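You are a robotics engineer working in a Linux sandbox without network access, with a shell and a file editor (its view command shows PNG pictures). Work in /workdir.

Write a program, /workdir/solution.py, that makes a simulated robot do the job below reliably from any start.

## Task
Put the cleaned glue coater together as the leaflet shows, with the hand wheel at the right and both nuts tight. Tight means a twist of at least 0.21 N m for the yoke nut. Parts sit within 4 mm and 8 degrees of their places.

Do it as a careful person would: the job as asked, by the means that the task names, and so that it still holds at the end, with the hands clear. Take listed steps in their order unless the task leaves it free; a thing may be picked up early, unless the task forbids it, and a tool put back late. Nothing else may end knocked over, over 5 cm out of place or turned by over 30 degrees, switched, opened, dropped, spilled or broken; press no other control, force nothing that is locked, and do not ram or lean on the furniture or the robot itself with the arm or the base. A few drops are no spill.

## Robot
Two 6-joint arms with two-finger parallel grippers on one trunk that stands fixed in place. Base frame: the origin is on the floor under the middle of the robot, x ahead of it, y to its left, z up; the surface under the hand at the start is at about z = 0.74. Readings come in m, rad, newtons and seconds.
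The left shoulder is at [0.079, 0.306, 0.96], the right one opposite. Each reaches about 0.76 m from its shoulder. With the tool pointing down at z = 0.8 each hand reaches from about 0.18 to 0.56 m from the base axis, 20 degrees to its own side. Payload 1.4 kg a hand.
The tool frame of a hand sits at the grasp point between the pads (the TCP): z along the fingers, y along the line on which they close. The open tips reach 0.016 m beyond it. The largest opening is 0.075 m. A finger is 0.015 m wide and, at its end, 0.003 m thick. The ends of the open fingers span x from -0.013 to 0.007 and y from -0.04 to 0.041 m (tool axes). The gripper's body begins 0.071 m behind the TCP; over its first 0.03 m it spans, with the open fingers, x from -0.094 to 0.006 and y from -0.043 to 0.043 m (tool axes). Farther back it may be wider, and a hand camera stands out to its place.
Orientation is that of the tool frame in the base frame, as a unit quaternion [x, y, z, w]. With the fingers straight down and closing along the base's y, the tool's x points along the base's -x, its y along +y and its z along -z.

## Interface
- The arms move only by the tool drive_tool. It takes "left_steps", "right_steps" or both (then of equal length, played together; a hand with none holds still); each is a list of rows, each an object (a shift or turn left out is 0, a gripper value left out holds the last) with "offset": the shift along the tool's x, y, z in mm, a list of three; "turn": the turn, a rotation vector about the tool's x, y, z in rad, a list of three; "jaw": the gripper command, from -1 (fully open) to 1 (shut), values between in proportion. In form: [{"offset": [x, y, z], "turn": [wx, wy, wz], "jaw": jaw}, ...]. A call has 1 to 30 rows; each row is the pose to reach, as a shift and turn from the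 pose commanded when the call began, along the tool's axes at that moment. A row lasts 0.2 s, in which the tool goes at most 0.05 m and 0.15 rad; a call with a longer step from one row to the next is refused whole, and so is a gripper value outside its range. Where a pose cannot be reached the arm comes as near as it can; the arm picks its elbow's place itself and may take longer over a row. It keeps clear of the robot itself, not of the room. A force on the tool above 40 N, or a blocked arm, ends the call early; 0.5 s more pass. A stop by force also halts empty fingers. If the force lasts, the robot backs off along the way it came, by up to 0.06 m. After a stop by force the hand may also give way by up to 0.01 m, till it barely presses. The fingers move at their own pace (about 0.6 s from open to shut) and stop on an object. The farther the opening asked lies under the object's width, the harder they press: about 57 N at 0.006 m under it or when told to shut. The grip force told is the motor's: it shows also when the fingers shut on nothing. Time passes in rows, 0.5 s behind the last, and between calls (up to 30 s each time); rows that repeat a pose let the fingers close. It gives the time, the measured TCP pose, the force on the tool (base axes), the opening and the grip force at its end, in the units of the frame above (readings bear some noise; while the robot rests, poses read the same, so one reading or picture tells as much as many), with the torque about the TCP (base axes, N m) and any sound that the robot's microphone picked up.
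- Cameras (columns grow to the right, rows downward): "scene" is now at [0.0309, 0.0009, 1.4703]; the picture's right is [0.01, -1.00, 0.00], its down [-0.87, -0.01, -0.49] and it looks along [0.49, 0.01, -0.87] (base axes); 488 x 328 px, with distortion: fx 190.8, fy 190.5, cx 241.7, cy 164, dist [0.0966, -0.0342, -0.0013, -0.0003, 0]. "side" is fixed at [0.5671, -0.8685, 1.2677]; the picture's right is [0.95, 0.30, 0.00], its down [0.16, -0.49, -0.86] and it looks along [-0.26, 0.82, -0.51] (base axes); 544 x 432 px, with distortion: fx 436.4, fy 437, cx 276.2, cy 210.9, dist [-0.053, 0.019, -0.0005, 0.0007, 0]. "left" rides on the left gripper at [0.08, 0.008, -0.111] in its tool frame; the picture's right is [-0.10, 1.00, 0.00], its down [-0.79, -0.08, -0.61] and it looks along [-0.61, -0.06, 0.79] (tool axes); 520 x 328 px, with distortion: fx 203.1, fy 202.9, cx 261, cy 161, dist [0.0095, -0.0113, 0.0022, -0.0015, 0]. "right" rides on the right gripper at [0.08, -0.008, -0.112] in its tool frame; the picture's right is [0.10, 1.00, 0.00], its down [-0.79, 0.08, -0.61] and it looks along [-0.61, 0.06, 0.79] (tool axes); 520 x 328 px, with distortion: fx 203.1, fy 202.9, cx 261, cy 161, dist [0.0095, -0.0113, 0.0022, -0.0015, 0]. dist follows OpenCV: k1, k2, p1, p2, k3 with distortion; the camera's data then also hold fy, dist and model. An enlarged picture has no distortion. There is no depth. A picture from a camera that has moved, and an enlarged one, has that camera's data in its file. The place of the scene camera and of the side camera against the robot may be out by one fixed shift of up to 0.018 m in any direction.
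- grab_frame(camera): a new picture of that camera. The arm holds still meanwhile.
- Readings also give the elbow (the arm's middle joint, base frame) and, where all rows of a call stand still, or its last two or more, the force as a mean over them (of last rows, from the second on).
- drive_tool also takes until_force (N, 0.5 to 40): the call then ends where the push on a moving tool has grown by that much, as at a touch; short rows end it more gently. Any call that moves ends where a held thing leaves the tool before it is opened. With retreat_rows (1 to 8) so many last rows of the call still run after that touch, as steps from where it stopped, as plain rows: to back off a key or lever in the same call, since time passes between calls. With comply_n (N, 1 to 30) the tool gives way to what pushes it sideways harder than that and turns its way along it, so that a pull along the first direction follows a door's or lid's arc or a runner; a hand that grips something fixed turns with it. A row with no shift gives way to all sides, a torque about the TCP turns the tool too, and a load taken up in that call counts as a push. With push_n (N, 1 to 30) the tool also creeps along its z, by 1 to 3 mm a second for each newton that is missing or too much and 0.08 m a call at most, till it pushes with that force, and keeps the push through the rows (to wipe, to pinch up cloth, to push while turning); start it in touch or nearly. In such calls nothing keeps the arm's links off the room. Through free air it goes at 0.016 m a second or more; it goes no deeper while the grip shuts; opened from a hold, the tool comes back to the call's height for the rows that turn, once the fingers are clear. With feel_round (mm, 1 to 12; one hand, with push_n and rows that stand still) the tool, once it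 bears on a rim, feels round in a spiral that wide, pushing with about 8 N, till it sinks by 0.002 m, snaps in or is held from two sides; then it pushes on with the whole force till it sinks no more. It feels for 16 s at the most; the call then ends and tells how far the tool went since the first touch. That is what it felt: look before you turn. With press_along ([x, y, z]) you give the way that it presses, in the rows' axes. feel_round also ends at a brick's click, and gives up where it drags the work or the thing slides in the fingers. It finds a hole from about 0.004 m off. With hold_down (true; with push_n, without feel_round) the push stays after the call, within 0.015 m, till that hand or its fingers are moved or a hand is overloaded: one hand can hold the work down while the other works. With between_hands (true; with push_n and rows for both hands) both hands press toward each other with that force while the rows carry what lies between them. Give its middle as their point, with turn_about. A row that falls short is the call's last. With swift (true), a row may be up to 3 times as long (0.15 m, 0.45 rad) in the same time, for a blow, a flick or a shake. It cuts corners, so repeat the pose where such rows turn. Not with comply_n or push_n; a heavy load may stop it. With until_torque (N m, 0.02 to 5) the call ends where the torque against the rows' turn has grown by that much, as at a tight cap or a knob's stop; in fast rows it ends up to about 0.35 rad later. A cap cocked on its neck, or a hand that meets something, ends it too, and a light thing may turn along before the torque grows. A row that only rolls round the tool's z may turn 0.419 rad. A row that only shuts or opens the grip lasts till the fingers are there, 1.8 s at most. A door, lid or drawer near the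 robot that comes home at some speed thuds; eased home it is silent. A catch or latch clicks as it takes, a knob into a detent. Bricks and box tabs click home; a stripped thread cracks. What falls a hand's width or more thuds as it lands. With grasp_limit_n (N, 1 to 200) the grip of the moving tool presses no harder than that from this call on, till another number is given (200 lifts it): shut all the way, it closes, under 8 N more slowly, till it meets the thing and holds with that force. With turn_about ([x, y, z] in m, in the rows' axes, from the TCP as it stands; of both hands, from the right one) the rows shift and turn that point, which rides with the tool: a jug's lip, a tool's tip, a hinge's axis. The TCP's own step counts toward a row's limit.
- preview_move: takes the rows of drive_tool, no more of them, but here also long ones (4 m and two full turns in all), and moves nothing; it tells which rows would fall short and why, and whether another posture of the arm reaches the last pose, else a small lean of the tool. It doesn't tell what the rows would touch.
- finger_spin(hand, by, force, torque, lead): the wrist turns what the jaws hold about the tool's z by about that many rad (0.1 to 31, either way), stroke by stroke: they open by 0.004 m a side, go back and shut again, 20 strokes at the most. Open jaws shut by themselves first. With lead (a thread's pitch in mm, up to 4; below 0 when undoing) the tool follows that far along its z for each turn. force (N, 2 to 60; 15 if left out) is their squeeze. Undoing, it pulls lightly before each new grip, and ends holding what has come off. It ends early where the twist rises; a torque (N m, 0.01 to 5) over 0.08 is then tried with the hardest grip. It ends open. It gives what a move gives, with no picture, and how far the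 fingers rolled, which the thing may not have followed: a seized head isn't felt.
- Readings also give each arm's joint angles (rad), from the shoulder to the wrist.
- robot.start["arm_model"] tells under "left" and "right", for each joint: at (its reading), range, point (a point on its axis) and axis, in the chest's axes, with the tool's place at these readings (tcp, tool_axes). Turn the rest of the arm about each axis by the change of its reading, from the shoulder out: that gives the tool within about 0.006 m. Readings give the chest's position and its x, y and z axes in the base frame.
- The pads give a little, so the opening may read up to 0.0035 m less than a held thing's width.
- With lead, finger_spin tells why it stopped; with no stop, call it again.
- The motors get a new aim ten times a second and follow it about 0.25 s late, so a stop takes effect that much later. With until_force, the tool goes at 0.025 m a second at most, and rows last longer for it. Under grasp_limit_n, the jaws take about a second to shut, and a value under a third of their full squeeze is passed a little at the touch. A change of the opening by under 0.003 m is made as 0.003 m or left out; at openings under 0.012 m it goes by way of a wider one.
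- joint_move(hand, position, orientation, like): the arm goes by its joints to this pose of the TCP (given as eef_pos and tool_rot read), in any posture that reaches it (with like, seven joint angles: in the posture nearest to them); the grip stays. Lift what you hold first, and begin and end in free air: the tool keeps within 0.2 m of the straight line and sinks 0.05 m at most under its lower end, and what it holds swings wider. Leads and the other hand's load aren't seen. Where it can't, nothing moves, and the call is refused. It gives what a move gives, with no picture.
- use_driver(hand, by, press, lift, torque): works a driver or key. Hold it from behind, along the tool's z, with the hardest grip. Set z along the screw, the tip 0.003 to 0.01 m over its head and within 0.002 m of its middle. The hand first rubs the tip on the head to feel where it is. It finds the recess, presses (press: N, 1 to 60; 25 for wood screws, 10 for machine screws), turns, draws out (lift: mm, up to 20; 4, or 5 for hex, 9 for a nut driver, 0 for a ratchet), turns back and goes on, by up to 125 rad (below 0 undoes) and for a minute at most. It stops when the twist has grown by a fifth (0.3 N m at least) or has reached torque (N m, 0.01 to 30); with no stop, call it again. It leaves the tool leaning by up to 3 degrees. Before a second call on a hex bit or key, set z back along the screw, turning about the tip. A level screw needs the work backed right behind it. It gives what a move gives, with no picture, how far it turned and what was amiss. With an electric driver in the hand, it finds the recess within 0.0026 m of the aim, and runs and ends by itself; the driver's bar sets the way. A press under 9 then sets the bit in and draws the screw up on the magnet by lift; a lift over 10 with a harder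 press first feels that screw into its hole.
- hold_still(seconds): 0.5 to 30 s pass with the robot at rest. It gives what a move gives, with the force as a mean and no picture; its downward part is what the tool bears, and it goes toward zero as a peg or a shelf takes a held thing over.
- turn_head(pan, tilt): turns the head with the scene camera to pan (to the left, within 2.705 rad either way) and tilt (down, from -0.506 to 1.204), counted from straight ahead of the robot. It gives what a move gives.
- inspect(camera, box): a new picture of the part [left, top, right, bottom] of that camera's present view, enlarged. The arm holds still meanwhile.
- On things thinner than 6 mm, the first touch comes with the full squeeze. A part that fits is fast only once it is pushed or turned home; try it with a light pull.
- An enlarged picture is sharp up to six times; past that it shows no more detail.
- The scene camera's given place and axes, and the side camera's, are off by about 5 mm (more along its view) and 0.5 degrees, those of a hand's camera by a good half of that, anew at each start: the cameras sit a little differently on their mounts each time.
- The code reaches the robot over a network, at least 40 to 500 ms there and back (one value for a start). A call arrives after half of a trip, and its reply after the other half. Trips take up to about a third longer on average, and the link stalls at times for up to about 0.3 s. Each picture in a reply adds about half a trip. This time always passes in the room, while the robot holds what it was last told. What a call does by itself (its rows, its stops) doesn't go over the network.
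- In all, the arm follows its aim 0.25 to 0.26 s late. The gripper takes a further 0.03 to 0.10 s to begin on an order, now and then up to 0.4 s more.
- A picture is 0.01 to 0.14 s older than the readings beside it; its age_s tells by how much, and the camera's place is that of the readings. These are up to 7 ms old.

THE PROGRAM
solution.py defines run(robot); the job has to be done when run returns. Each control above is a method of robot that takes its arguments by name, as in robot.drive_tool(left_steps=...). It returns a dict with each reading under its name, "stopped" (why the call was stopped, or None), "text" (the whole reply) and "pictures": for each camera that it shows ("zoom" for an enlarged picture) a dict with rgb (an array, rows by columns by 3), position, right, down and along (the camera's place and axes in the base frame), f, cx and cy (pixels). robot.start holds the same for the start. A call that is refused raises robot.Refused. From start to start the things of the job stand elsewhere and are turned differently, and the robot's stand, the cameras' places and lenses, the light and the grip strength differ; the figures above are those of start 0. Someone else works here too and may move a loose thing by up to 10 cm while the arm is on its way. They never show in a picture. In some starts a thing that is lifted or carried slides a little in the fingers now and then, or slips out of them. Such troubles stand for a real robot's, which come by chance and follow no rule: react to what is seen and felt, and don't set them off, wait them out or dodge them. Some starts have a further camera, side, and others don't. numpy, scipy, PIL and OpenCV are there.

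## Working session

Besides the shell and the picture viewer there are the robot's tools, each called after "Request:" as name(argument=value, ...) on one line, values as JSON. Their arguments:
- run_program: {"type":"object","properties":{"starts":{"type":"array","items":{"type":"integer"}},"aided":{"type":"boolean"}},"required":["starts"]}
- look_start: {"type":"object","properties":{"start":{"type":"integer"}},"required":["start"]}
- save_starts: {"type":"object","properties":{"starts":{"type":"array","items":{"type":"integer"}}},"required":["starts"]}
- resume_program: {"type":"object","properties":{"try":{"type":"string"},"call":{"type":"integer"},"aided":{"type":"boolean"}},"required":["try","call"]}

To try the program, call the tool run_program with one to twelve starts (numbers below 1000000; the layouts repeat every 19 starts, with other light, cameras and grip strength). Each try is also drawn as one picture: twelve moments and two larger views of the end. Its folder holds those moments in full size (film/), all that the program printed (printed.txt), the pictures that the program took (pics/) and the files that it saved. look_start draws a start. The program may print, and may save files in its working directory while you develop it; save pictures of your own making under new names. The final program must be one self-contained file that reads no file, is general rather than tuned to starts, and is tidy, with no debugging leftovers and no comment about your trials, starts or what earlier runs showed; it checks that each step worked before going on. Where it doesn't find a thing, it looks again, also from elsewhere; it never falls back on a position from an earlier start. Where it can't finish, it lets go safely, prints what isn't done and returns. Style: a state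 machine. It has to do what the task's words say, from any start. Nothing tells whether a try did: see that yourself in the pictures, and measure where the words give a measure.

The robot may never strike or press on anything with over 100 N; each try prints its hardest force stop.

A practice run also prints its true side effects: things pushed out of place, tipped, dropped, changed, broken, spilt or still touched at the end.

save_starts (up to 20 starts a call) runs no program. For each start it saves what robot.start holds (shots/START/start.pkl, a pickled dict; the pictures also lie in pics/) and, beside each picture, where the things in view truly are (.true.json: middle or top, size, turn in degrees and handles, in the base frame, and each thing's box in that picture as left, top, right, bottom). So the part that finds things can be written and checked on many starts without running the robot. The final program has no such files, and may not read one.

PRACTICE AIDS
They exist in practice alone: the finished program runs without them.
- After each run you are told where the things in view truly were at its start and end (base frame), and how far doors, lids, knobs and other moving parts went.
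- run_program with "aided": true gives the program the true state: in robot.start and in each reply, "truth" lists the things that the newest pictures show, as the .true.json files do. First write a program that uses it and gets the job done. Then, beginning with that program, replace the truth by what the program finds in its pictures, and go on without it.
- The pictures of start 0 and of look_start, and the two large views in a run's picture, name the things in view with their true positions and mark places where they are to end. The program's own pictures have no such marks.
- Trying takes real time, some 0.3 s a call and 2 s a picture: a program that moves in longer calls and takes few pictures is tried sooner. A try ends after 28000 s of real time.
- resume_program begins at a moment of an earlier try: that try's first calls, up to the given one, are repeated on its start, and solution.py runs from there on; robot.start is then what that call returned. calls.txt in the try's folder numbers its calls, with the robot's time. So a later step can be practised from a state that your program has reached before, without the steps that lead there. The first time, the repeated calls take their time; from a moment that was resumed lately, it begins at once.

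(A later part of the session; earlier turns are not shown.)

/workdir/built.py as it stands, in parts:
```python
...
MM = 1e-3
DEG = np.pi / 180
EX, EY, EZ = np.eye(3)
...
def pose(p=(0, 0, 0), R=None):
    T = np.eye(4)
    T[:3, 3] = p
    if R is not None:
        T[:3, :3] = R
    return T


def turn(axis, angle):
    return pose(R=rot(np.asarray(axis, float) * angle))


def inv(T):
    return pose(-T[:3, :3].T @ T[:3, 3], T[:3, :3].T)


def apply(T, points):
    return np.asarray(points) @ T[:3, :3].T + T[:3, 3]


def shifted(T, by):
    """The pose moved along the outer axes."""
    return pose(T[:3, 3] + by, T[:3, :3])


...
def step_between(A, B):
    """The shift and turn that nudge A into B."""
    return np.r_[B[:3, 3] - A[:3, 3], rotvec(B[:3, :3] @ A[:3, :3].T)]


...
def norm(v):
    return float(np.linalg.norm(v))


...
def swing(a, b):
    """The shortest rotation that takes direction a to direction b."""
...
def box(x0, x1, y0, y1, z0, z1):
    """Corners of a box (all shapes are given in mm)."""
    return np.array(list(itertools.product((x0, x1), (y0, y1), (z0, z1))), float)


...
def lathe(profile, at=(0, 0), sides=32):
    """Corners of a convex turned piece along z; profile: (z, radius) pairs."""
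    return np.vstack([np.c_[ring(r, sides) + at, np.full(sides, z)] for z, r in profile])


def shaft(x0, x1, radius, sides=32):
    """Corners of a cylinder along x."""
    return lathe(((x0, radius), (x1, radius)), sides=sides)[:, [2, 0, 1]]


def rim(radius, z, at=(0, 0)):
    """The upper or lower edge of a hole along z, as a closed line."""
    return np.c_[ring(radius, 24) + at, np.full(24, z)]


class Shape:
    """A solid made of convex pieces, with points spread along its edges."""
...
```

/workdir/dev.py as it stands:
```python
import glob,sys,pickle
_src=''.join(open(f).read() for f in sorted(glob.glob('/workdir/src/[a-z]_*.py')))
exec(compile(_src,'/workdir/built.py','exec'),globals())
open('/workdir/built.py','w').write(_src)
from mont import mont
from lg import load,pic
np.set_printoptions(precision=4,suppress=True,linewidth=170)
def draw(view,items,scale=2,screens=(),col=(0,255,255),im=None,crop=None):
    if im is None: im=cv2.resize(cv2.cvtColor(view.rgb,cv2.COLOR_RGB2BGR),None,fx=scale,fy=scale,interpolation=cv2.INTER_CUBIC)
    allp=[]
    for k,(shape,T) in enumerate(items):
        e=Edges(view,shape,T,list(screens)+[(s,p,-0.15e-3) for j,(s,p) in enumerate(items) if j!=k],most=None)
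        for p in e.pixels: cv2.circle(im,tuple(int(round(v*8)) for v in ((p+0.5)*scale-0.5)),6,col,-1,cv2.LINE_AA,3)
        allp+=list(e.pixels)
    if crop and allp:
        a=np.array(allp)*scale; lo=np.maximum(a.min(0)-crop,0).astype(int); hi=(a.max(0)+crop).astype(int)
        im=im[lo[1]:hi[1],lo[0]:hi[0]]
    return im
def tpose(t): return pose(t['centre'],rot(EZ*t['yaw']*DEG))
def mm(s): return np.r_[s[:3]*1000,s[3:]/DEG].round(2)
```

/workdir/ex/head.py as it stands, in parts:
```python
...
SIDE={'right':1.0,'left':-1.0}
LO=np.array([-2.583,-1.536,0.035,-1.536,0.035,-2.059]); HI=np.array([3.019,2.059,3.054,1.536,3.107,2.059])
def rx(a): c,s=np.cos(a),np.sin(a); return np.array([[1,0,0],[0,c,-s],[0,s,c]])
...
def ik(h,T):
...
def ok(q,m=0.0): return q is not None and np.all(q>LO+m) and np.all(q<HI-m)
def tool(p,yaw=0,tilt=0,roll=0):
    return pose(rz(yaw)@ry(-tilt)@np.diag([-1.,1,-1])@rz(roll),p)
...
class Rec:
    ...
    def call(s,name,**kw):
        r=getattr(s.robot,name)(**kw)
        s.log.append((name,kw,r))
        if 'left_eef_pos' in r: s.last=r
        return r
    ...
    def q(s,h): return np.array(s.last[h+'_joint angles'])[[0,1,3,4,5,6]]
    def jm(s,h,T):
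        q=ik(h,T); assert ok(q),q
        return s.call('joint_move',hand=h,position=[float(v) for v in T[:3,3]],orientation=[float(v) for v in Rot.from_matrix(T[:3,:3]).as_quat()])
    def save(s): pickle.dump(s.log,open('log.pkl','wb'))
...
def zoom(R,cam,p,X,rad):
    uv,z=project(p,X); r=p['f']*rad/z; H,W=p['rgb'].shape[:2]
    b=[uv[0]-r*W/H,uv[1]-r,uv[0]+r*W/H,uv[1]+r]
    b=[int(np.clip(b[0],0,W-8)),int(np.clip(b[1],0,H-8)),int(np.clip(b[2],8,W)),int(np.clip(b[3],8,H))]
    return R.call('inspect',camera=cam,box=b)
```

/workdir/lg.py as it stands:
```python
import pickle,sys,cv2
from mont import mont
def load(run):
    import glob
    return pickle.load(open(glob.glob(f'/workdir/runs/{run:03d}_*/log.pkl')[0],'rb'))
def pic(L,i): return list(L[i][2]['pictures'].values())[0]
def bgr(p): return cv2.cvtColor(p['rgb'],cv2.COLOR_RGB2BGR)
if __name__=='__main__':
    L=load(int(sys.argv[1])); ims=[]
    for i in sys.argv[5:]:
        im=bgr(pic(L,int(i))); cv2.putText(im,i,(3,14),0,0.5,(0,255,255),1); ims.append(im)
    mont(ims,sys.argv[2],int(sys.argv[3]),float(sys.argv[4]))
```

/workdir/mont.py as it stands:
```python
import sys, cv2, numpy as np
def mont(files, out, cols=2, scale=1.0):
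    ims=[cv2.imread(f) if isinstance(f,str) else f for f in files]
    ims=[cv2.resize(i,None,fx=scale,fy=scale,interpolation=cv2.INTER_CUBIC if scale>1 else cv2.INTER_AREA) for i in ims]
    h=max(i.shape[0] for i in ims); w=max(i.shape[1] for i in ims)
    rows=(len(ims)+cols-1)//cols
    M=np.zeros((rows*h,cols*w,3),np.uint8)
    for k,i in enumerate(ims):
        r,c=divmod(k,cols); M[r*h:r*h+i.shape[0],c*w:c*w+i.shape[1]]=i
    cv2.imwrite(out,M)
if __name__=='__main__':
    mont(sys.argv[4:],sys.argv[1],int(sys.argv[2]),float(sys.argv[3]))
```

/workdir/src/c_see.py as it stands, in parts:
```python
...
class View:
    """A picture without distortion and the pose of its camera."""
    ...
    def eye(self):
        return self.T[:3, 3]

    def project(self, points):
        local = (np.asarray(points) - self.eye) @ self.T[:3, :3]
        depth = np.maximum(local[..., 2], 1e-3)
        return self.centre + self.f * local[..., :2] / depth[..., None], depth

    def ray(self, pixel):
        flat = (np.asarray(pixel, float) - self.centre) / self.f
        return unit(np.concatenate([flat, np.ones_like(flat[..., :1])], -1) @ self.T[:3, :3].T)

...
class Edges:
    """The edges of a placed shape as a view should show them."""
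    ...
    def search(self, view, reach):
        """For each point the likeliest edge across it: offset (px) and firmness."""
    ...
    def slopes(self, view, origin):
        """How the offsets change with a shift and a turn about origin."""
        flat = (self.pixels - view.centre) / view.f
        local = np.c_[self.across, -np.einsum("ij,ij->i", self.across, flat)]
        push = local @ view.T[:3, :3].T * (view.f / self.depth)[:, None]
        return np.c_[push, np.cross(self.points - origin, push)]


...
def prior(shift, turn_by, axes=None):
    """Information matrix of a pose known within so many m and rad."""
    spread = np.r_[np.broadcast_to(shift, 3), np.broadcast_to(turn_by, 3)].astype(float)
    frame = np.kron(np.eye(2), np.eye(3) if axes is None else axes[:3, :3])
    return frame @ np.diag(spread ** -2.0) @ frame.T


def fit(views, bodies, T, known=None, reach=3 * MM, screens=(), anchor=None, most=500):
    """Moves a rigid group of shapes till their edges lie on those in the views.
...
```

```bash
cd /workdir; cat >> src/c_see.py <<'EOF'


class Outlines:
    """A reduced picture's edges, sorted by direction, for sliding shapes over."""

    BINS = 12

    def __init__(self, view, shrink):
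        self.view, self.shrink = view, max(shrink, 1.0)
        size = np.round(view.size / self.shrink).astype(int)
        self.ratio = size / view.size
        tones = cv2.resize(view.tones(max(0.8, round(0.4 * self.shrink, 1))), tuple(size),
                           interpolation=cv2.INTER_AREA)
        dx = cv2.Sobel(tones, cv2.CV_32F, 1, 0) / 4
        dy = cv2.Sobel(tones, cv2.CV_32F, 0, 1) / 4
        xx, yy, xy = (dx * dx).sum(2), (dy * dy).sum(2), (dx * dy).sum(2)
        rise = np.sqrt(np.hypot(xx - yy, 2 * xy))
        way = 0.5 * np.arctan2(2 * xy, xx - yy)
        cols, rows = np.meshgrid(*(np.arange(n, dtype=np.float32) for n in size))
        beside = [cv2.remap(rise, cols + s * np.cos(way), rows + s * np.sin(way), cv2.INTER_LINEAR,
                            borderMode=cv2.BORDER_REPLICATE) for s in (-1, 1)]
        firm = (rise >= np.maximum(*beside)) * rise ** 2 / (rise ** 2 + 0.08 ** 2)
        maps = []
        for k in range(self.BINS):
            m = (firm * np.maximum(np.cos(2 * (way - k * np.pi / self.BINS)), 0) ** 3).astype(np.float32)
            near = cv2.dilate(m, np.ones((3, 3), np.uint8))
            far = cv2.dilate(m, cv2.getStructuringElement(cv2.MORPH_ELLIPSE, (5, 5)))
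            maps.append(np.maximum(np.maximum(m, 0.8 * near), 0.45 * far))
        self.maps = np.array(maps) - 0.35
        self.pad = 0

    def slide(self, edges, span, stride=1):
        """Scores of the edges at shifts up to span px of the full picture."""
        count = int(span / self.shrink / stride) * stride
        if count + 1 > self.pad:
            self.pad = count + 1
            self.padded = np.pad(self.maps, ((0, 0), (self.pad,) * 2, (self.pad,) * 2),
                                 constant_values=-0.1)
        _, height, width = self.padded.shape
        steps = np.arange(-count, count + 1, stride)
        cells = np.round(np.vstack([(e.pixels + 0.5) * self.ratio - 0.5 for e in edges]))
        cells = cells.astype(int) + self.pad
        across = np.vstack([e.across for e in edges])
        bins = np.round(np.arctan2(across[:, 1], across[:, 0]) * self.BINS / np.pi).astype(int)
        start = ((bins % self.BINS) * height + cells[:, 1]) * width + cells[:, 0]
        weight = np.concatenate([e.weight * np.where(e.outline, 1.0, 0.6) for e in edges])
        taken = self.padded.ravel()[start[:, None] + (steps[:, None] * width + steps).ravel()]
        scores = (weight.astype(np.float32) @ taken).reshape(len(steps), -1)
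        return scores, steps

    def best(self, bodies, T, span, screens=(), most=160, stride=1):
        """Score and pose of a group's best place up to span m sideways from T."""
        view = self.view
        edges = [Edges(view, shape, T @ place, screens, most) for shape, place in bodies]
        if not sum(len(e) for e in edges):
            return -np.inf, T
        pixel, depth = view.project(T[:3, 3])
        scores, steps = self.slide(edges, span * view.f / depth, stride)
        row, col = np.unravel_index(scores.argmax(), scores.shape)
        moved = pixel + np.array([steps[col], steps[row]]) / self.ratio
        about = pose(view.eye) @ pose(R=swing(view.ray(pixel), view.ray(moved))) @ pose(-view.eye)
        return float(scores[row, col]), about @ T
EOF
cat > shapes_p.py <<'EOF'
from dev import *
def frame(P):
    p=[box(-100,100,P['y0'],P['y0']+125,0,P['bz'])]
    for s in (-1,1):
        x0,x1=s*(P['px']-P['pw']/2),s*(P['px']+P['pw']/2)
        p.append(box(x0,x1,-P['po'],P['po'],P['bz'],P['sill']))
        for t in (-1,1):
            p.append(box(x0,x1,t*P['pi'],t*P['po'],P['sill'],P['top']))
            at=(s*P['px'],t*P['py'])
            if s==t: p.append(lathe(((P['top'],P['sr']),(147,P['sr']),(148,P['sr']-0.8)),at,20))
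            else: p.append(lathe(((P['top'],P['pr']),(P['pt']-3,P['pr']),(P['pt'],P['pr2'])),at,20))
        p.append(box(-P['rl'],P['rl'],s*P['ry'],s*(P['ry']+P['rw']),P['bz'],P['rz']))
        p.append(box(s*P['rx'],s*(P['rx']+P['rw']),-P['rm'],P['rm'],P['bz'],P['rz']))
        p.append(box(s*P['kx'],s*(P['kx']+P['kw']),P['ky']-P['kd']-P['kw'],P['ky']+P['kd']+P['kw'],P['bz'],P['kz']))
        p.append(box(-P['kx'],P['kx'],P['ky']+s*P['kd'],P['ky']+s*(P['kd']+P['kw']),P['bz'],P['kz']))
    return Shape(p,spacing=2.0)
FRAME0=dict(y0=-80,bz=12,px=78,pw=12,po=32,pi=12,sill=26,top=124,py=22,sr=4,pr=4,pr2=2.8,pt=135,rl=30,ry=29,rw=3,rz=17,rx=60,rm=15,kx=21,kw=4,ky=-53,kd=13,kz=27)
def groove(x0,x1,yh,z0,z1,r,depth,n=6):
    """slab between z0 (solid side) and z1 (grooved face)"""
    s=np.sign(z1-z0); zc=z1+s*(r-depth); a0=np.arccos(np.clip((r-depth)/r,-1,1))
    a=np.linspace(-a0,a0,n+1); y=r*np.sin(a); z=zc-s*r*np.cos(a)
    out=[box(x0,x1,-yh,y[0],z0,z1),box(x0,x1,y[-1],yh,z0,z1)]
    for i in range(n):
        out.append(np.array([(x,yy,zz) for x in (x0,x1) for yy,zz in ((y[i],z0),(y[i+1],z0),(y[i+1],z[i+1]),(y[i],z[i]))]))
    return out
def flanges(P,z0,z1): return [box(s*P['fi'],s*10,t*P['yh'],t*16,z0,z1) for s in(-1,1) for t in(-1,1)]
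def lower(P): return Shape(groove(-10,10,P['yh'],-8,8,P['r'],P['d'])+flanges(P,-8,8),spacing=1)
LOWER0=dict(fi=6.6,yh=11.5,r=5.5,d=5.5)
def middle(P): return Shape(groove(-10,10,P['yh'],0,21,P['r'],P['d'])+groove(-10,10,P['yh'],0,-21,P['r2'],P['d2'])+flanges(P,-21,21),spacing=1)
MIDDLE0=dict(fi=6.6,yh=11.5,r=5.5,d=5.5,r2=5.5,d2=5.5)
def upper(P):
    z=-12.5+P['h']
    return Shape(groove(-10,10,P['yh'],z,-12.5,P['r'],P['d'])+flanges(P,-12.5,z)+[lathe(((z,P['pr']),(P['pt']-P['tp'],P['pr']),(P['pt'],P['pr2'])),sides=20)],spacing=1)
UPPER0=dict(fi=6.6,yh=11.5,r=5.5,d=5.5,h=15,pr=3.3,pr2=2.5,tp=2.5,pt=12.5)
def sleeve(P): return Shape([lathe(((-P['h'],8),(P['h'],8)))],[(rim(P['r'],P['h']),EZ),(rim(P['r'],-P['h']),-EZ)],spacing=1)
SLEEVE0=dict(r=3.9,h=10)
def nut(P): return Shape([lathe(((8-P['h'],15),(8,15)),sides=12),lathe(((-8,P['hub']),(8-P['h'],P['hub'])),sides=24)],[(rim(P['r'],8),EZ),(rim(P['r'],-8),-EZ)],spacing=1)
NUT0=dict(r=4.2,h=11,hub=8)
def yoke(P):
    p=[box(-P['xi'],P['xi'],-P['w'],P['w'],-4,4)]+[box(s*P['xi'],s*91,-34,34,-4,4) for s in(-1,1)]
    l=[(rim(P['r'] if s==t else P['r2'],z,(s*P['hx'],t*P['hy'])),EZ*np.sign(z)) for s in(-1,1) for t in (-1,1) for z in(-4,4)]
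    return Shape(p,l,spacing=1.5)
YOKE0=dict(xi=65,w=15,r=4.7,r2=4.7,hx=78,hy=22)
def rubber(P): return Shape([shaft(-P['l'],P['l'],P['R'],48)]+[shaft(s*P['l'],s*P['c'],P['cr'],20) for s in(-1,1)]+[shaft(s*P['c'],s*94,P['r'],20) for s in(-1,1)],spacing=2)
RUBBER0=dict(l=54,R=20,c=67,cr=6.5,r=5)
def steel(P): return Shape([shaft(-P['l'],P['l'],P['R'],48)]+[shaft(s*P['l'],s*P['c'],P['cr'],20) for s in(-1,1)]+[shaft(-P['c'],-94,P['r'],20),shaft(P['c'],P['w0'],P['r'],20),shaft(P['w0'],116,24,48)],spacing=2)
STEEL0=dict(l=54,R=20,c=67,cr=6.5,r=5,w0=106)
def trough(P):
    a,b,t=P['a'],P['b'],P['t']
    return Shape([box(-a,a,-b,b,-11,-11+P['f'])]+[box(-a,a,s*(b-t),s*b,-11+P['f'],11) for s in(-1,1)]+[box(s*(a-t),s*a,t-b,b-t,-11+P['f'],11) for s in(-1,1)],spacing=2)
TROUGH0=dict(a=58.5,b=28,t=1.5,f=1.5)
def table(P): return Shape([box(-50,50,-22,22,24.5-P['t'],24.5),box(-P['a'],P['a'],P['y']-P['b'],P['y']+P['b'],-24.5,24.5-P['t'])],spacing=2)
TABLE0=dict(t=3,a=20,b=12,y=0)
def adjust(build,P,views,Ts,free,iters=5,screens=None,verbose=True):
    P=dict(P)
    for it in range(iters):
        sh=build(P); H=np.zeros((len(free),)*2); g=np.zeros(len(free))
        from scipy.spatial import cKDTree
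        alts=[]
        for k in free:
            Q=dict(P);Q[k]+=0.03; a=build(Q)
            tr=cKDTree(np.c_[a.points,a.left*1e-3,a.right*1e-3,np.abs(a.tangents)*1e-3]); 
            d,i=tr.query(np.c_[sh.points,(sh.left+sh.right)*0,sh.right*0,np.abs(sh.tangents)*1e-3])
            tr=cKDTree(np.c_[a.points,np.abs(a.tangents)*5e-3]); d,i=tr.query(np.c_[sh.points,np.abs(sh.tangents)*5e-3])
            dv=(a.points[i]-sh.points); dv-=sh.tangents*np.einsum('ij,ij->i',dv,sh.tangents)[:,None]; dv[np.linalg.norm(dv,axis=1)>1e-4]=0
            alts.append(dv/0.03)
        shares=[]
        for n,v in enumerate(views):
            f=fit([v],[(sh,np.eye(4))],Ts[n],prior(0.05,0.5),reach=1.5e-3 if it<2 else 0.5e-3,most=1500); Ts[n]=f.T; shares.append(round(f.share,2))
            e=Edges(v,sh,f.T,most=None); reach=max(3,(1.2e-3 if it<2 else 0.6e-3)*v.f/e.depth.mean())
            off,firm=e.search(v,reach); J=e.slopes(v,f.T[:3,3])
            K=np.array([np.einsum('ij,ij->i',J[:,:3],a[e.index]@f.T[:3,:3].T) for a in alts]).T
            w=firm*e.weight/12/(1+(off/(reach/2))**2)**2
            A=J.T@(J*w[:,None])+prior(0.05,0.5); B=J.T@(K*w[:,None]); C=K.T@(K*w[:,None])
            H+=C-B.T@np.linalg.solve(A,B); g+=K.T@(w*off)-B.T@np.linalg.solve(A,J.T@(w*off))
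        H+=np.eye(len(free))*1.0
        d=np.linalg.solve(H,g)*1.2
        for k,x in zip(free,d): P[k]=P[k]+float(x)
    sd=np.sqrt(np.diag(np.linalg.inv(H)))*0.5
    print(', '.join(f"{k}={P[k]:.2f}±{s:.2f}" for k,s in zip(free,sd)),shares)
    return P,Ts
def locate(v,sh,T,span=0.04,size=None,rots=(0,)):
    o=Outlines(v,v.f/norm(v.eye-T[:3,3])*(size or sh.radius/45))
    c=sorted([o.best([(sh,np.eye(4))],T@turn(EZ,r*DEG),span) for r in rots],key=lambda x:-x[0])[:3]
    fs=[fit([v],[(sh,np.eye(4))],T,prior(0.02,0.1),reach=max(sh.radius/20,2e-3)) for s,T in c]
    return max(fs,key=lambda f:f.score)
def views_of(L,name):
    return [(i,View(pic(L,i)),e[3]) for i,e in enumerate(L) if len(e)>3 and e[0]=='inspect' and e[3]['name']==name]
EOF
python3 - <<'EOF'
from shapes_p import *
import time
L=load(5)
t0=time.time(); sh=frame(FRAME0); print(time.time()-t0,len(sh.points),len(sh.planes))
vs=views_of(L,'coater frame'); Ts=[]
for i,v,t in vs:
    T=tpose(t)@pose((0,0.0175,-0.074)); t0=time.time(); f=locate(v,sh,T,0.05,2e-3,(-4,0,4)); Ts.append(f.T); print(i,f.share,mm(step_between(T,f.T)),time.time()-t0)
P,Ts=adjust(frame,FRAME0,[v for i,v,t in vs],Ts,list(FRAME0))
sh=frame(P)
mont([draw(v,[(sh,T)],1.6) for (i,v,t),T in list(zip(vs,Ts))[1:]],'v/a.png',2,1)
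EOF
```

```text
0.17276978492736816 3624 258
5 0.6546562035769616 [ 3.92 -3.57 15.84  0.18  0.23  0.53] 0.09470605850219727
6 0.6167575660631105 [ 1.15 -2.64 17.1   0.45  0.26  0.19] 0.10186028480529785
42 0.6155038266033418 [1.02 1.65 0.27 0.29 0.5  2.79] 0.07323050498962402
47 0.6347207976217738 [-1.48  5.4   1.91  1.58  0.63  2.58] 0.07141351699829102
52 0.6418649000938841 [-2.17  1.19  0.6   0.22  1.52  2.84] 0.0889585018157959
y0=-80.44±0.05, bz=11.67±0.09, px=78.52±0.04, pw=11.53±0.05, po=31.77±0.03, pi=12.52±0.03, sill=26.06±0.13, top=121.93±0.09, py=22.29±0.05, sr=3.68±0.04, pr=3.58±0.07, pr2=2.61±0.10, pt=134.12±0.15, rl=29.88±0.18, ry=30.16±0.06, rw=1.03±0.08, rz=16.16±0.12, rx=61.01±0.08, rm=14.36±0.23, kx=20.47±0.06, kw=4.04±0.06, ky=-54.46±0.06, kd=12.54±0.05, kz=26.11±0.10 [np.float64(0.76), np.float64(0.67), np.float64(0.75), np.float64(0.75), np.float64(0.77)]
```

View /workdir/v/a.png

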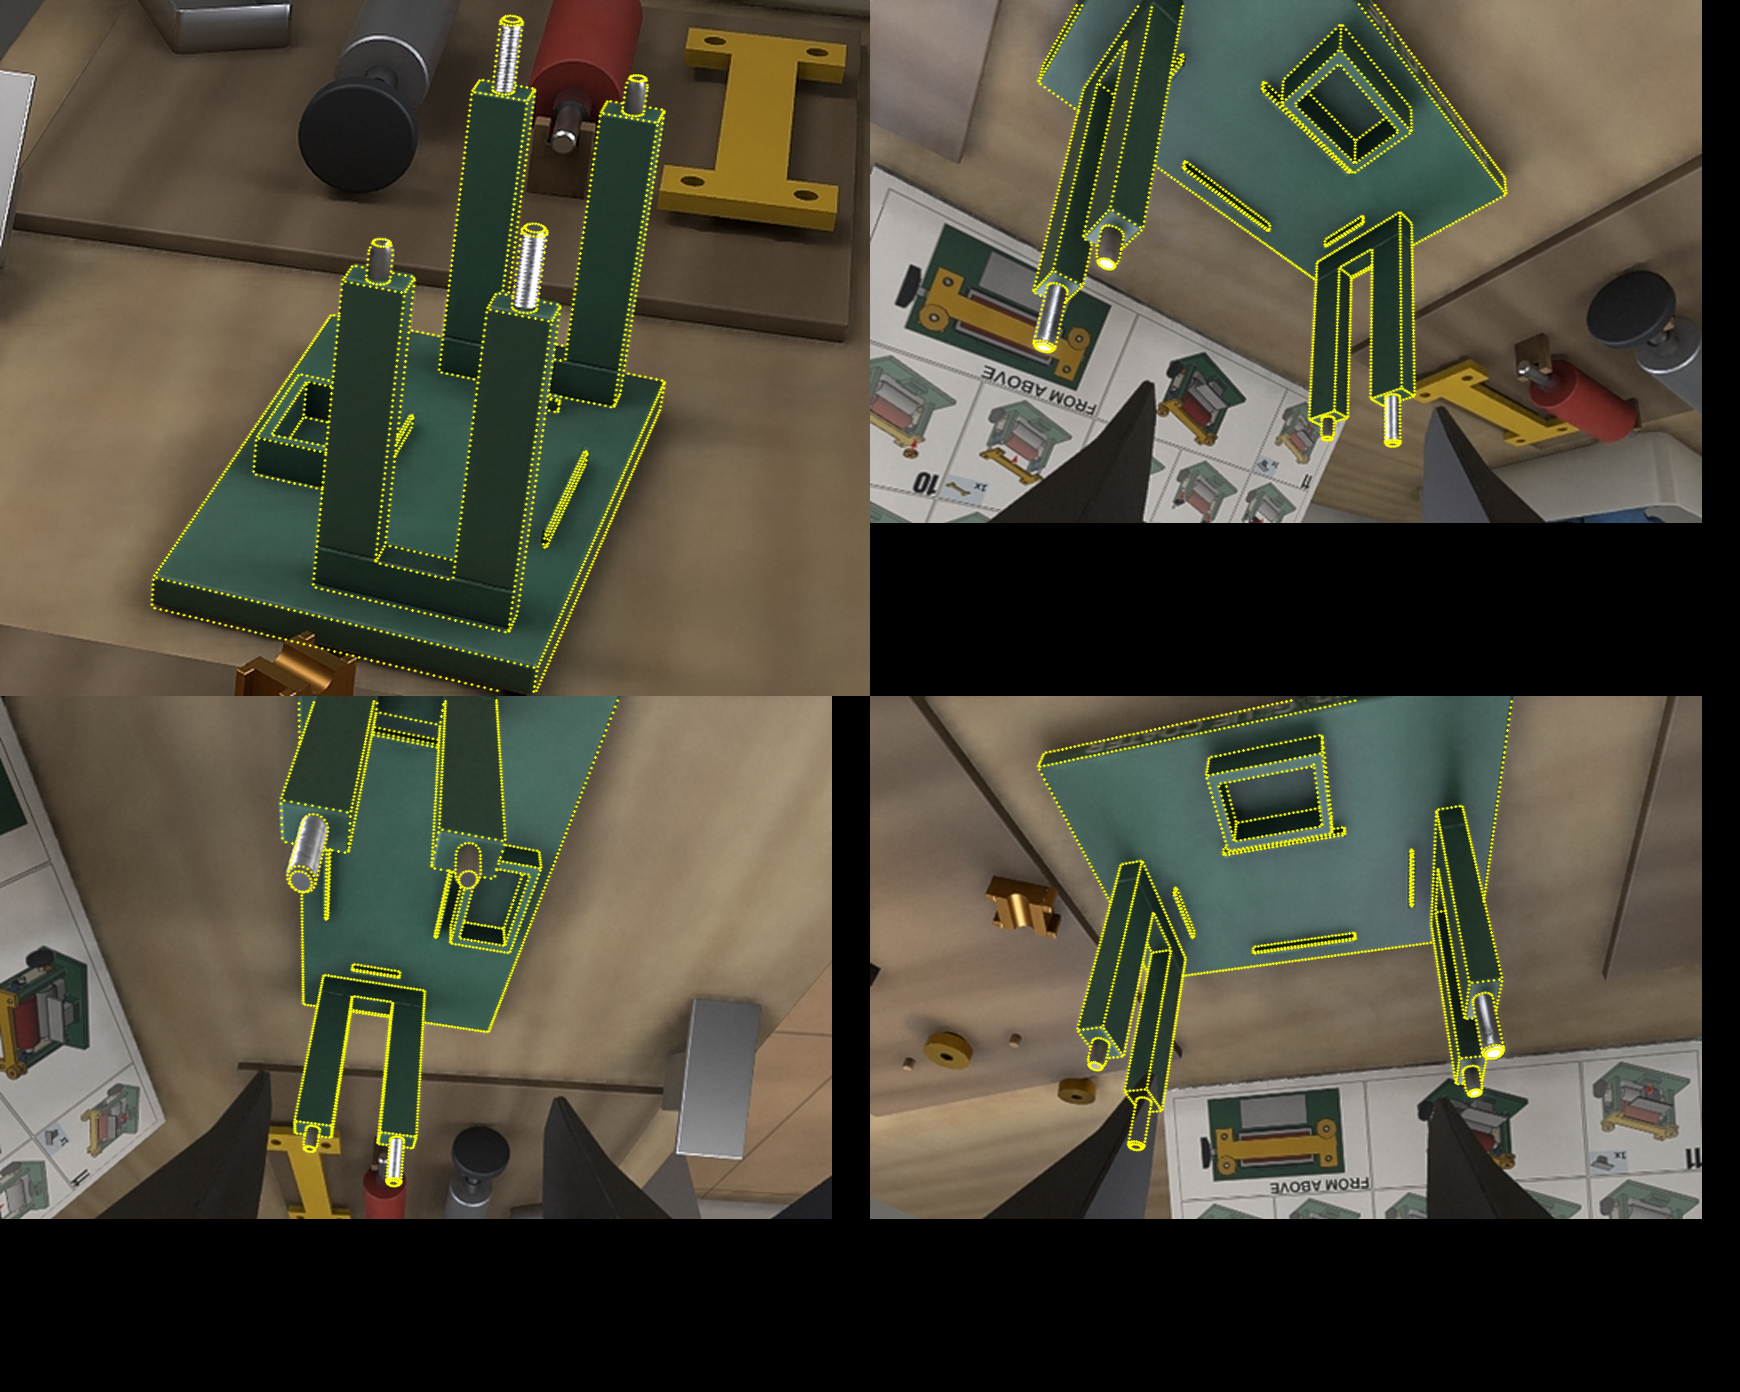

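```bash
cd /workdir; cat > meas.py <<'EOF'
from shapes_p import *
L=load(5)
ims=[]
for name,build,P0,off in (('yoke',yoke,YOKE0,0),('rubber roller',rubber,RUBBER0,0),('steel roller',steel,STEEL0,-0.011),('glue trough',trough,TROUGH0,0),('lower bearing',lower,LOWER0,0),('middle bearing',middle,MIDDLE0,0),('upper bearing',upper,UPPER0,0),('spring sleeve',sleeve,SLEEVE0,0),('yoke nut',nut,NUT0,0)):
    sh=build(P0); vs=[];Ts=[];ids=[]
    for i,v,t in views_of(L,name):
        T=tpose(t)@pose((off,0,0))
        if i<38: T=shifted(T,np.array([0.002,-0.003,0.0165]))
        cands=[T]
        if t['tilt']>12 or (t['tilt'] and 'nut' in name): cands=[T@turn((np.cos(a),np.sin(a),0),t['tilt']*DEG) for a in np.arange(0,360,20)*DEG]
        f=max([locate(v,sh,c,0.025,None,(-4,0,4) if 'nut' not in name else (0,10,20)) for c in cands],key=lambda f:f.score)
        if L[i][1]['camera']=='scene' and sh.radius<0.05: continue
        if f.share>0.45: vs.append(v);Ts.append(f.T);ids.append(i)
    print(name,ids)
    P,Ts=adjust(build,P0,vs,Ts,list(P0))
    sh=build(P)
    for k in (1,-1):
        im=draw(vs[k],[(sh,Ts[k])],2,crop=15); s=min(440/im.shape[1],330/im.shape[0]); ims.append(cv2.resize(im,None,fx=s,fy=s,interpolation=cv2.INTER_AREA))
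mont(ims,'v/a.png',4,1)
EOF
python3 meas.py | sed 's/np.float64//g'
```

```text
yoke [15, 16, 143, 149, 155]
xi=64.65±0.06, w=14.21±0.03, r=4.38±0.06, r2=4.38±0.06, hx=77.87±0.07, hy=21.91±0.07 [(0.89), (0.96), (0.86), (0.89), (0.9)]
rubber roller [13, 14, 125, 131, 137]
l=53.73±0.13, R=19.97±0.08, c=67.41±0.19, cr=7.58±0.07, r=4.80±0.05 [(0.67), (0.67), (0.69), (0.65), (0.7)]
steel roller [11, 12, 101, 107, 113, 119]
l=52.74±0.10, R=20.17±0.05, c=66.98±0.18, cr=7.17±0.09, r=4.77±0.05, w0=106.74±0.10 [(0.67), (0.74), (0.63), (0.66), (0.65), (0.63)]
glue trough [7, 8, 58, 65, 71]
a=59.26±0.16, b=28.21±0.08, t=1.38±0.02, f=1.41±0.07 [(0.78), (0.65), (0.73), (0.68), (0.65)]
lower bearing [18, 26, 161, 167, 173]
fi=6.72±0.01, yh=11.60±0.01, r=5.42±0.01, d=5.54±0.04 [(0.88), (0.78), (0.7), (0.84), (0.85)]
middle bearing [20, 28, 179, 185, 191, 197, 250, 256, 262, 268]
fi=6.69±0.01, yh=11.65±0.01, r=5.42±0.01, d=5.44±0.02, r2=5.50±0.03, d2=5.39±0.04 [(0.71), (0.74), (0.69), (0.73), (0.77), (0.78), (0.74), (0.75), (0.73), (0.83)]
upper bearing [22, 30, 203, 209, 215, 221, 273, 279, 285, 291]
fi=6.74±0.01, yh=11.64±0.01, r=5.51±0.02, d=5.44±0.03, h=15.73±0.02, pr=3.50±0.01, pr2=2.55±0.01, tp=2.04±0.07, pt=12.58±0.03 [(0.75), (0.75), (0.86), (0.8), (0.84), (0.83), (0.84), (0.8), (0.85), (0.82)]
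spring sleeve [24, 32, 227, 233, 239, 245, 297, 303, 309, 315]
r=3.88±0.01, h=10.00±0.02 [(0.96), (0.96), (0.96), (0.97), (0.97), (0.97), (0.96), (0.97), (0.97), (0.97)]
yoke nut [34, 36, 321, 327, 333, 339]
r=4.24±0.01, h=10.11±0.02, hub=7.71±0.05 [(0.76), (0.77), (0.75), (0.8), (0.82), (0.86)]
```

View /workdir/v/a.png

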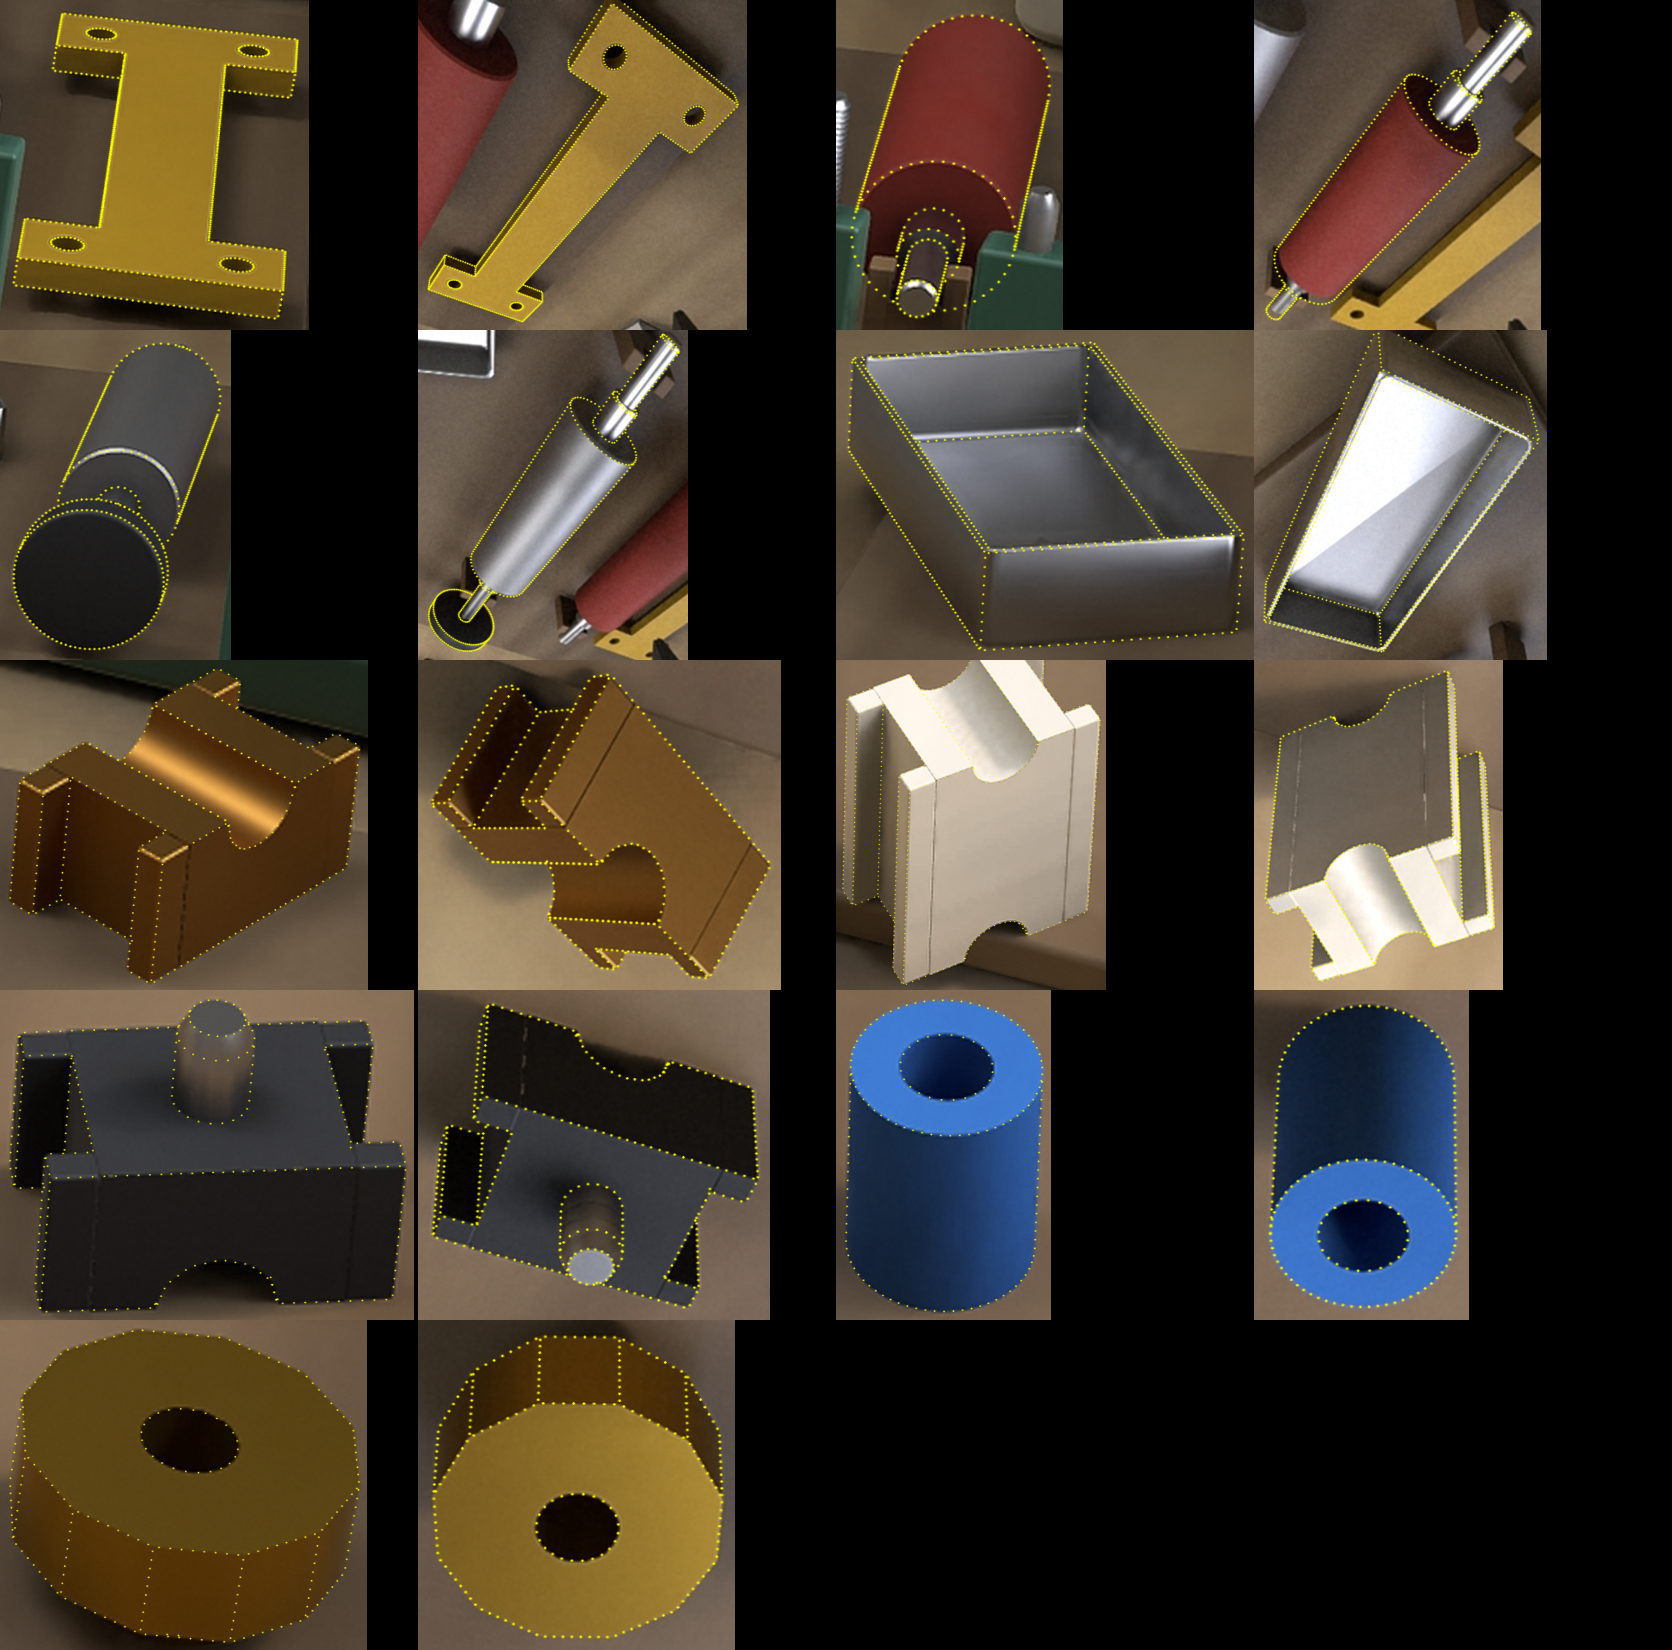

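```bash
cd /workdir; cat ex/head.py > solution.py; cat >> solution.py <<'EOF'
def run(robot):
    R=Rec(robot)
    h='right'
    side=robot.start['pictures']['side']
    P=np.array([0.36,-0.33,0.99])
    d=P-side['position']; d/=np.linalg.norm(d)
    u=np.cross(d,[0,0,1.]);u/=np.linalg.norm(u);v=np.cross(d,u)
    for name,ax,sg in (('y',1,1),('x',0,1),('x',0,-1),('z',2,-1)):
        best=None
        for a in np.radians(np.arange(0,360,10)):
            e=u*np.cos(a)+v*np.sin(a); M=np.zeros((3,3)); M[:,ax]=sg*d; M[:,(ax+1)%3]=e; M[:,(ax+2)%3]=np.cross(sg*d,e)
            T=pose(M,P+M[:,2]*0.07); q=ik(h,T)
            if ok(q,0.05):
                m=np.min(np.minimum(q-LO,HI-q))
                if best is None or m>best[0]: best=(m,T)
        if best is None: print('none',name,sg); continue
        try: R.jm(h,best[1])
        except robot.Refused as e: print(e); continue
        for jaw in (-1,0.45):
            R.call('drive_tool',right_steps=[{'jaw':jaw}]*2)
            T=R.T(h)
            zoom(R,'side',side,T[:3,3]-T[:3,2]*0.075+[0,0,0.017],0.125); R.log[-1]+=(T,R.last['right_finger_gap'])
            print(name,sg,jaw,len(R.log)-1,R.last['right_finger_gap'])
    R.jm(h,tool((0.35,-0.3,0.9),0,0))
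    for jaw in (-1,-0.5,0,0.45,0.8,1):
        R.call('drive_tool',right_steps=[{'jaw':jaw}]*2)
        R.call('inspect',camera=h,box=[130,110,390,274]); R.log[-1]+=(R.T(h),R.last['right_finger_gap'])
        print(jaw,len(R.log)-1,R.last['right_finger_gap'],R.last['right_grasp_force'])
    R.call('drive_tool',right_steps=[{'jaw':-1}]*2)
    rng=np.random.default_rng(0)
    F=np.array(robot.start['truth'][0]['centre'])
    for h in ('right','left'):
        n=0
        while n<22:
            p=np.array([rng.uniform(0.25,0.52),-SIDE[h]*rng.uniform(0.0,0.35),rng.uniform(0.86,1.02)])
            if np.hypot(*(p-F)[:2])<0.2 and p[2]<0.95: continue
            az=np.arctan2(*(F-p)[1::-1])+rng.uniform(-0.5,0.5)
            T=tool(p,az,rng.uniform(-0.1,0.6),0); T[:3,:3]=T[:3,:3]@rx(rng.uniform(-0.4,0.4))
            if not ok(ik(h,T),0.1): continue
            c=T@np.array([0.08,0,-0.111,1]); l=T[:3,:3].T@(F-c[:3]); l/=np.linalg.norm(l)
            ang=np.degrees(np.arctan2(-l[0],l[2]))
            if not (8<ang<38 and abs(l[1])<0.5): continue
            try: R.jm(h,T)
            except robot.Refused as e: print(e); continue
            R.call('hold_still',seconds=0.7)
            pc=dict(robot.start['pictures'][h]); pc.update(position=c[:3],right=T[:3,:3]@[0.1*SIDE[h],1,0],down=T[:3,:3]@[-0.79,0.08*SIDE[h],-0.61],along=T[:3,:3]@[-0.61,0.06*SIDE[h],0.79])
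            zoom(R,h,pc,F,0.13); R.log[-1]+=('cal',h,R.q(h),T)
            n+=1
        R.jm(h,tool((0.25,-0.4*SIDE[h],1.0),0,0.3))
    R.save()
    print('\n'*1500)
EOF
```

```text
(no output)
```

Request:
run_program(starts=[0], aided=true)

```text
start 0: the program ran to its end; ended at 140 s after 163 calls; force stops 0; side effects: none; picture: runs/006_start0/film.png
truly, at the start (base frame, m): coater frame middle [0.49, -0.004, 0.814], turned -97.0 degrees; glue trough middle [0.324, 0.408, 0.76], turned -63.0 degrees; feed table middle [0.293, 0.121, 0.769], turned 88.0 degrees; steel roller middle [0.428, 0.317, 0.777], turned -90.0 degrees; rubber roller middle [0.508, 0.329, 0.777], turned -90.0 degrees; yoke middle [0.583, 0.319, 0.761], turned -90.0 degrees; lower bearing middle [0.541, -0.454, 0.752], turned -121.0 degrees; middle bearing middle [0.372, -0.301, 0.77], turned -124.0 degrees; upper bearing middle [0.314, -0.261, 0.761], turned 171.0 degrees; spring sleeve middle [0.335, -0.398, 0.759], turned -100.0 degrees; lower bearing middle [0.472, -0.147, 0.757], turned 149.0 degrees; middle bearing middle [0.466, -0.435, 0.77], turned -47.0 degrees; upper bearing middle [0.476, -0.287, 0.761], turned -69.0 degrees; spring sleeve middle [0.442, -0.364, 0.759], turned -99.0 degrees; yoke nut middle [0.633, -0.232, 0.749], turned 88.0 degrees; yoke nut middle [0.555, -0.283, 0.757], turned -125.0 degrees
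truly, at the end (base frame, m): coater frame middle [0.49, -0.004, 0.814], turned -97.0 degrees; glue trough middle [0.324, 0.408, 0.76], turned -63.0 degrees; feed table middle [0.293, 0.121, 0.769], turned 88.0 degrees; steel roller middle [0.428, 0.317, 0.777], turned -90.0 degrees; rubber roller middle [0.508, 0.329, 0.777], turned -90.0 degrees; yoke middle [0.583, 0.319, 0.761], turned -90.0 degrees; lower bearing middle [0.541, -0.454, 0.752], turned -121.0 degrees; middle bearing middle [0.372, -0.301, 0.77], turned -124.0 degrees; upper bearing middle [0.314, -0.261, 0.761], turned 171.0 degrees; spring sleeve middle [0.335, -0.398, 0.759], turned -100.0 degrees; lower bearing middle [0.472, -0.147, 0.757], turned 149.0 degrees; middle bearing middle [0.466, -0.435, 0.77], turned -47.0 degrees; upper bearing middle [0.476, -0.287, 0.761], turned -69.0 degrees; spring sleeve middle [0.442, -0.364, 0.759], turned -99.0 degrees; yoke nut middle [0.633, -0.232, 0.749], turned 88.0 degrees; yoke nut middle [0.555, -0.283, 0.757], turned -125.0 degrees
y 1 -1 3 0.0751
y 1 0.45 5 0.0205
x 1 -1 8 0.0747
x 1 0.45 10 0.0211
x -1 -1 13 0.0743
x -1 0.45 15 0.0202
none z -1
-1 18 0.0751 0.1
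-0.5 20 0.056 0.0
0 22 0.038 0.1
0.45 24 0.0211 0.1
0.8 26 0.0079 0.0
1 28 0.0 43.7
```

```bash
cd /workdir; D=$(ls -d runs/* | tail -1); grep . $D/printed.txt | tr '\n' ';'
```

```text
y 1 -1 3 0.0751;y 1 0.45 5 0.0205;x 1 -1 8 0.0747;x 1 0.45 10 0.0211;x -1 -1 13 0.0743;x -1 0.45 15 0.0202;none z -1;-1 18 0.0751 0.1;-0.5 20 0.056 0.0;0 22 0.038 0.1;0.45 24 0.0211 0.1;0.8 26 0.0079 0.0;1 28 0.0 43.7;
```

```bash
cd /workdir; cat > grip_view.py <<'EOF'
from dev import *
L=load(6); ims=[]
def ortho(i,axes,depth,rng,sc=3.2):
    v=View(pic(L,i)); T=L[i][3]; v.T=shifted(v.T,-np.array([0.0012,-0.0026,0.0171]))
    (a0,a1),(b0,b1)=rng
    A,B=np.meshgrid(np.arange(a0,a1,1/sc),np.arange(b0,b1,1/sc))
    P=np.zeros(A.shape+(3,)); P[...,axes[0]]=A;P[...,axes[1]]=B;P[...,3-sum(axes)]=depth
    px=v.project(apply(T,P*MM))[0].astype(np.float32)
    im=cv2.remap(cv2.cvtColor(v.rgb,4),px[...,0],px[...,1],cv2.INTER_CUBIC)
    im=(255*(im/255.)**0.55).astype(np.uint8)
    for a in range(-200,200,20):
        x=int((a-a0)*sc); y=int((a-b0)*sc)
        if a0<a<a1: im[::4,x]=(0,255,255); cv2.putText(im,str(a),(x+1,10),0,0.35,(0,0,255))
        if b0<a<b1: im[y,::4]=(0,255,255); cv2.putText(im,str(a),(1,y-1),0,0.35,(0,0,255))
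    return im
if __name__=='__main__':
  ims=[ortho(3,(0,2),-30,((-125,125),(-190,30)),2.5),ortho(8,(1,2),-30,((-90,90),(-190,30)),2.5),ortho(10,(1,2),-30,((-90,90),(-190,30)),2.5),ortho(5,(0,2),-10,((-125,125),(-190,30)),2.5),ortho(13,(1,2),0,((-90,90),(-190,30)),2.5),ortho(15,(1,2),0,((-90,90),(-190,30)),2.5)]
  cv2.imwrite('v/a.png',np.vstack([np.hstack(ims[:3]),np.hstack(ims[3:])]))
EOF
python3 grip_view.py; python3 lg.py 6 v/b.png 3 1 18 22 24 26 28
```

```text
(no output)
```

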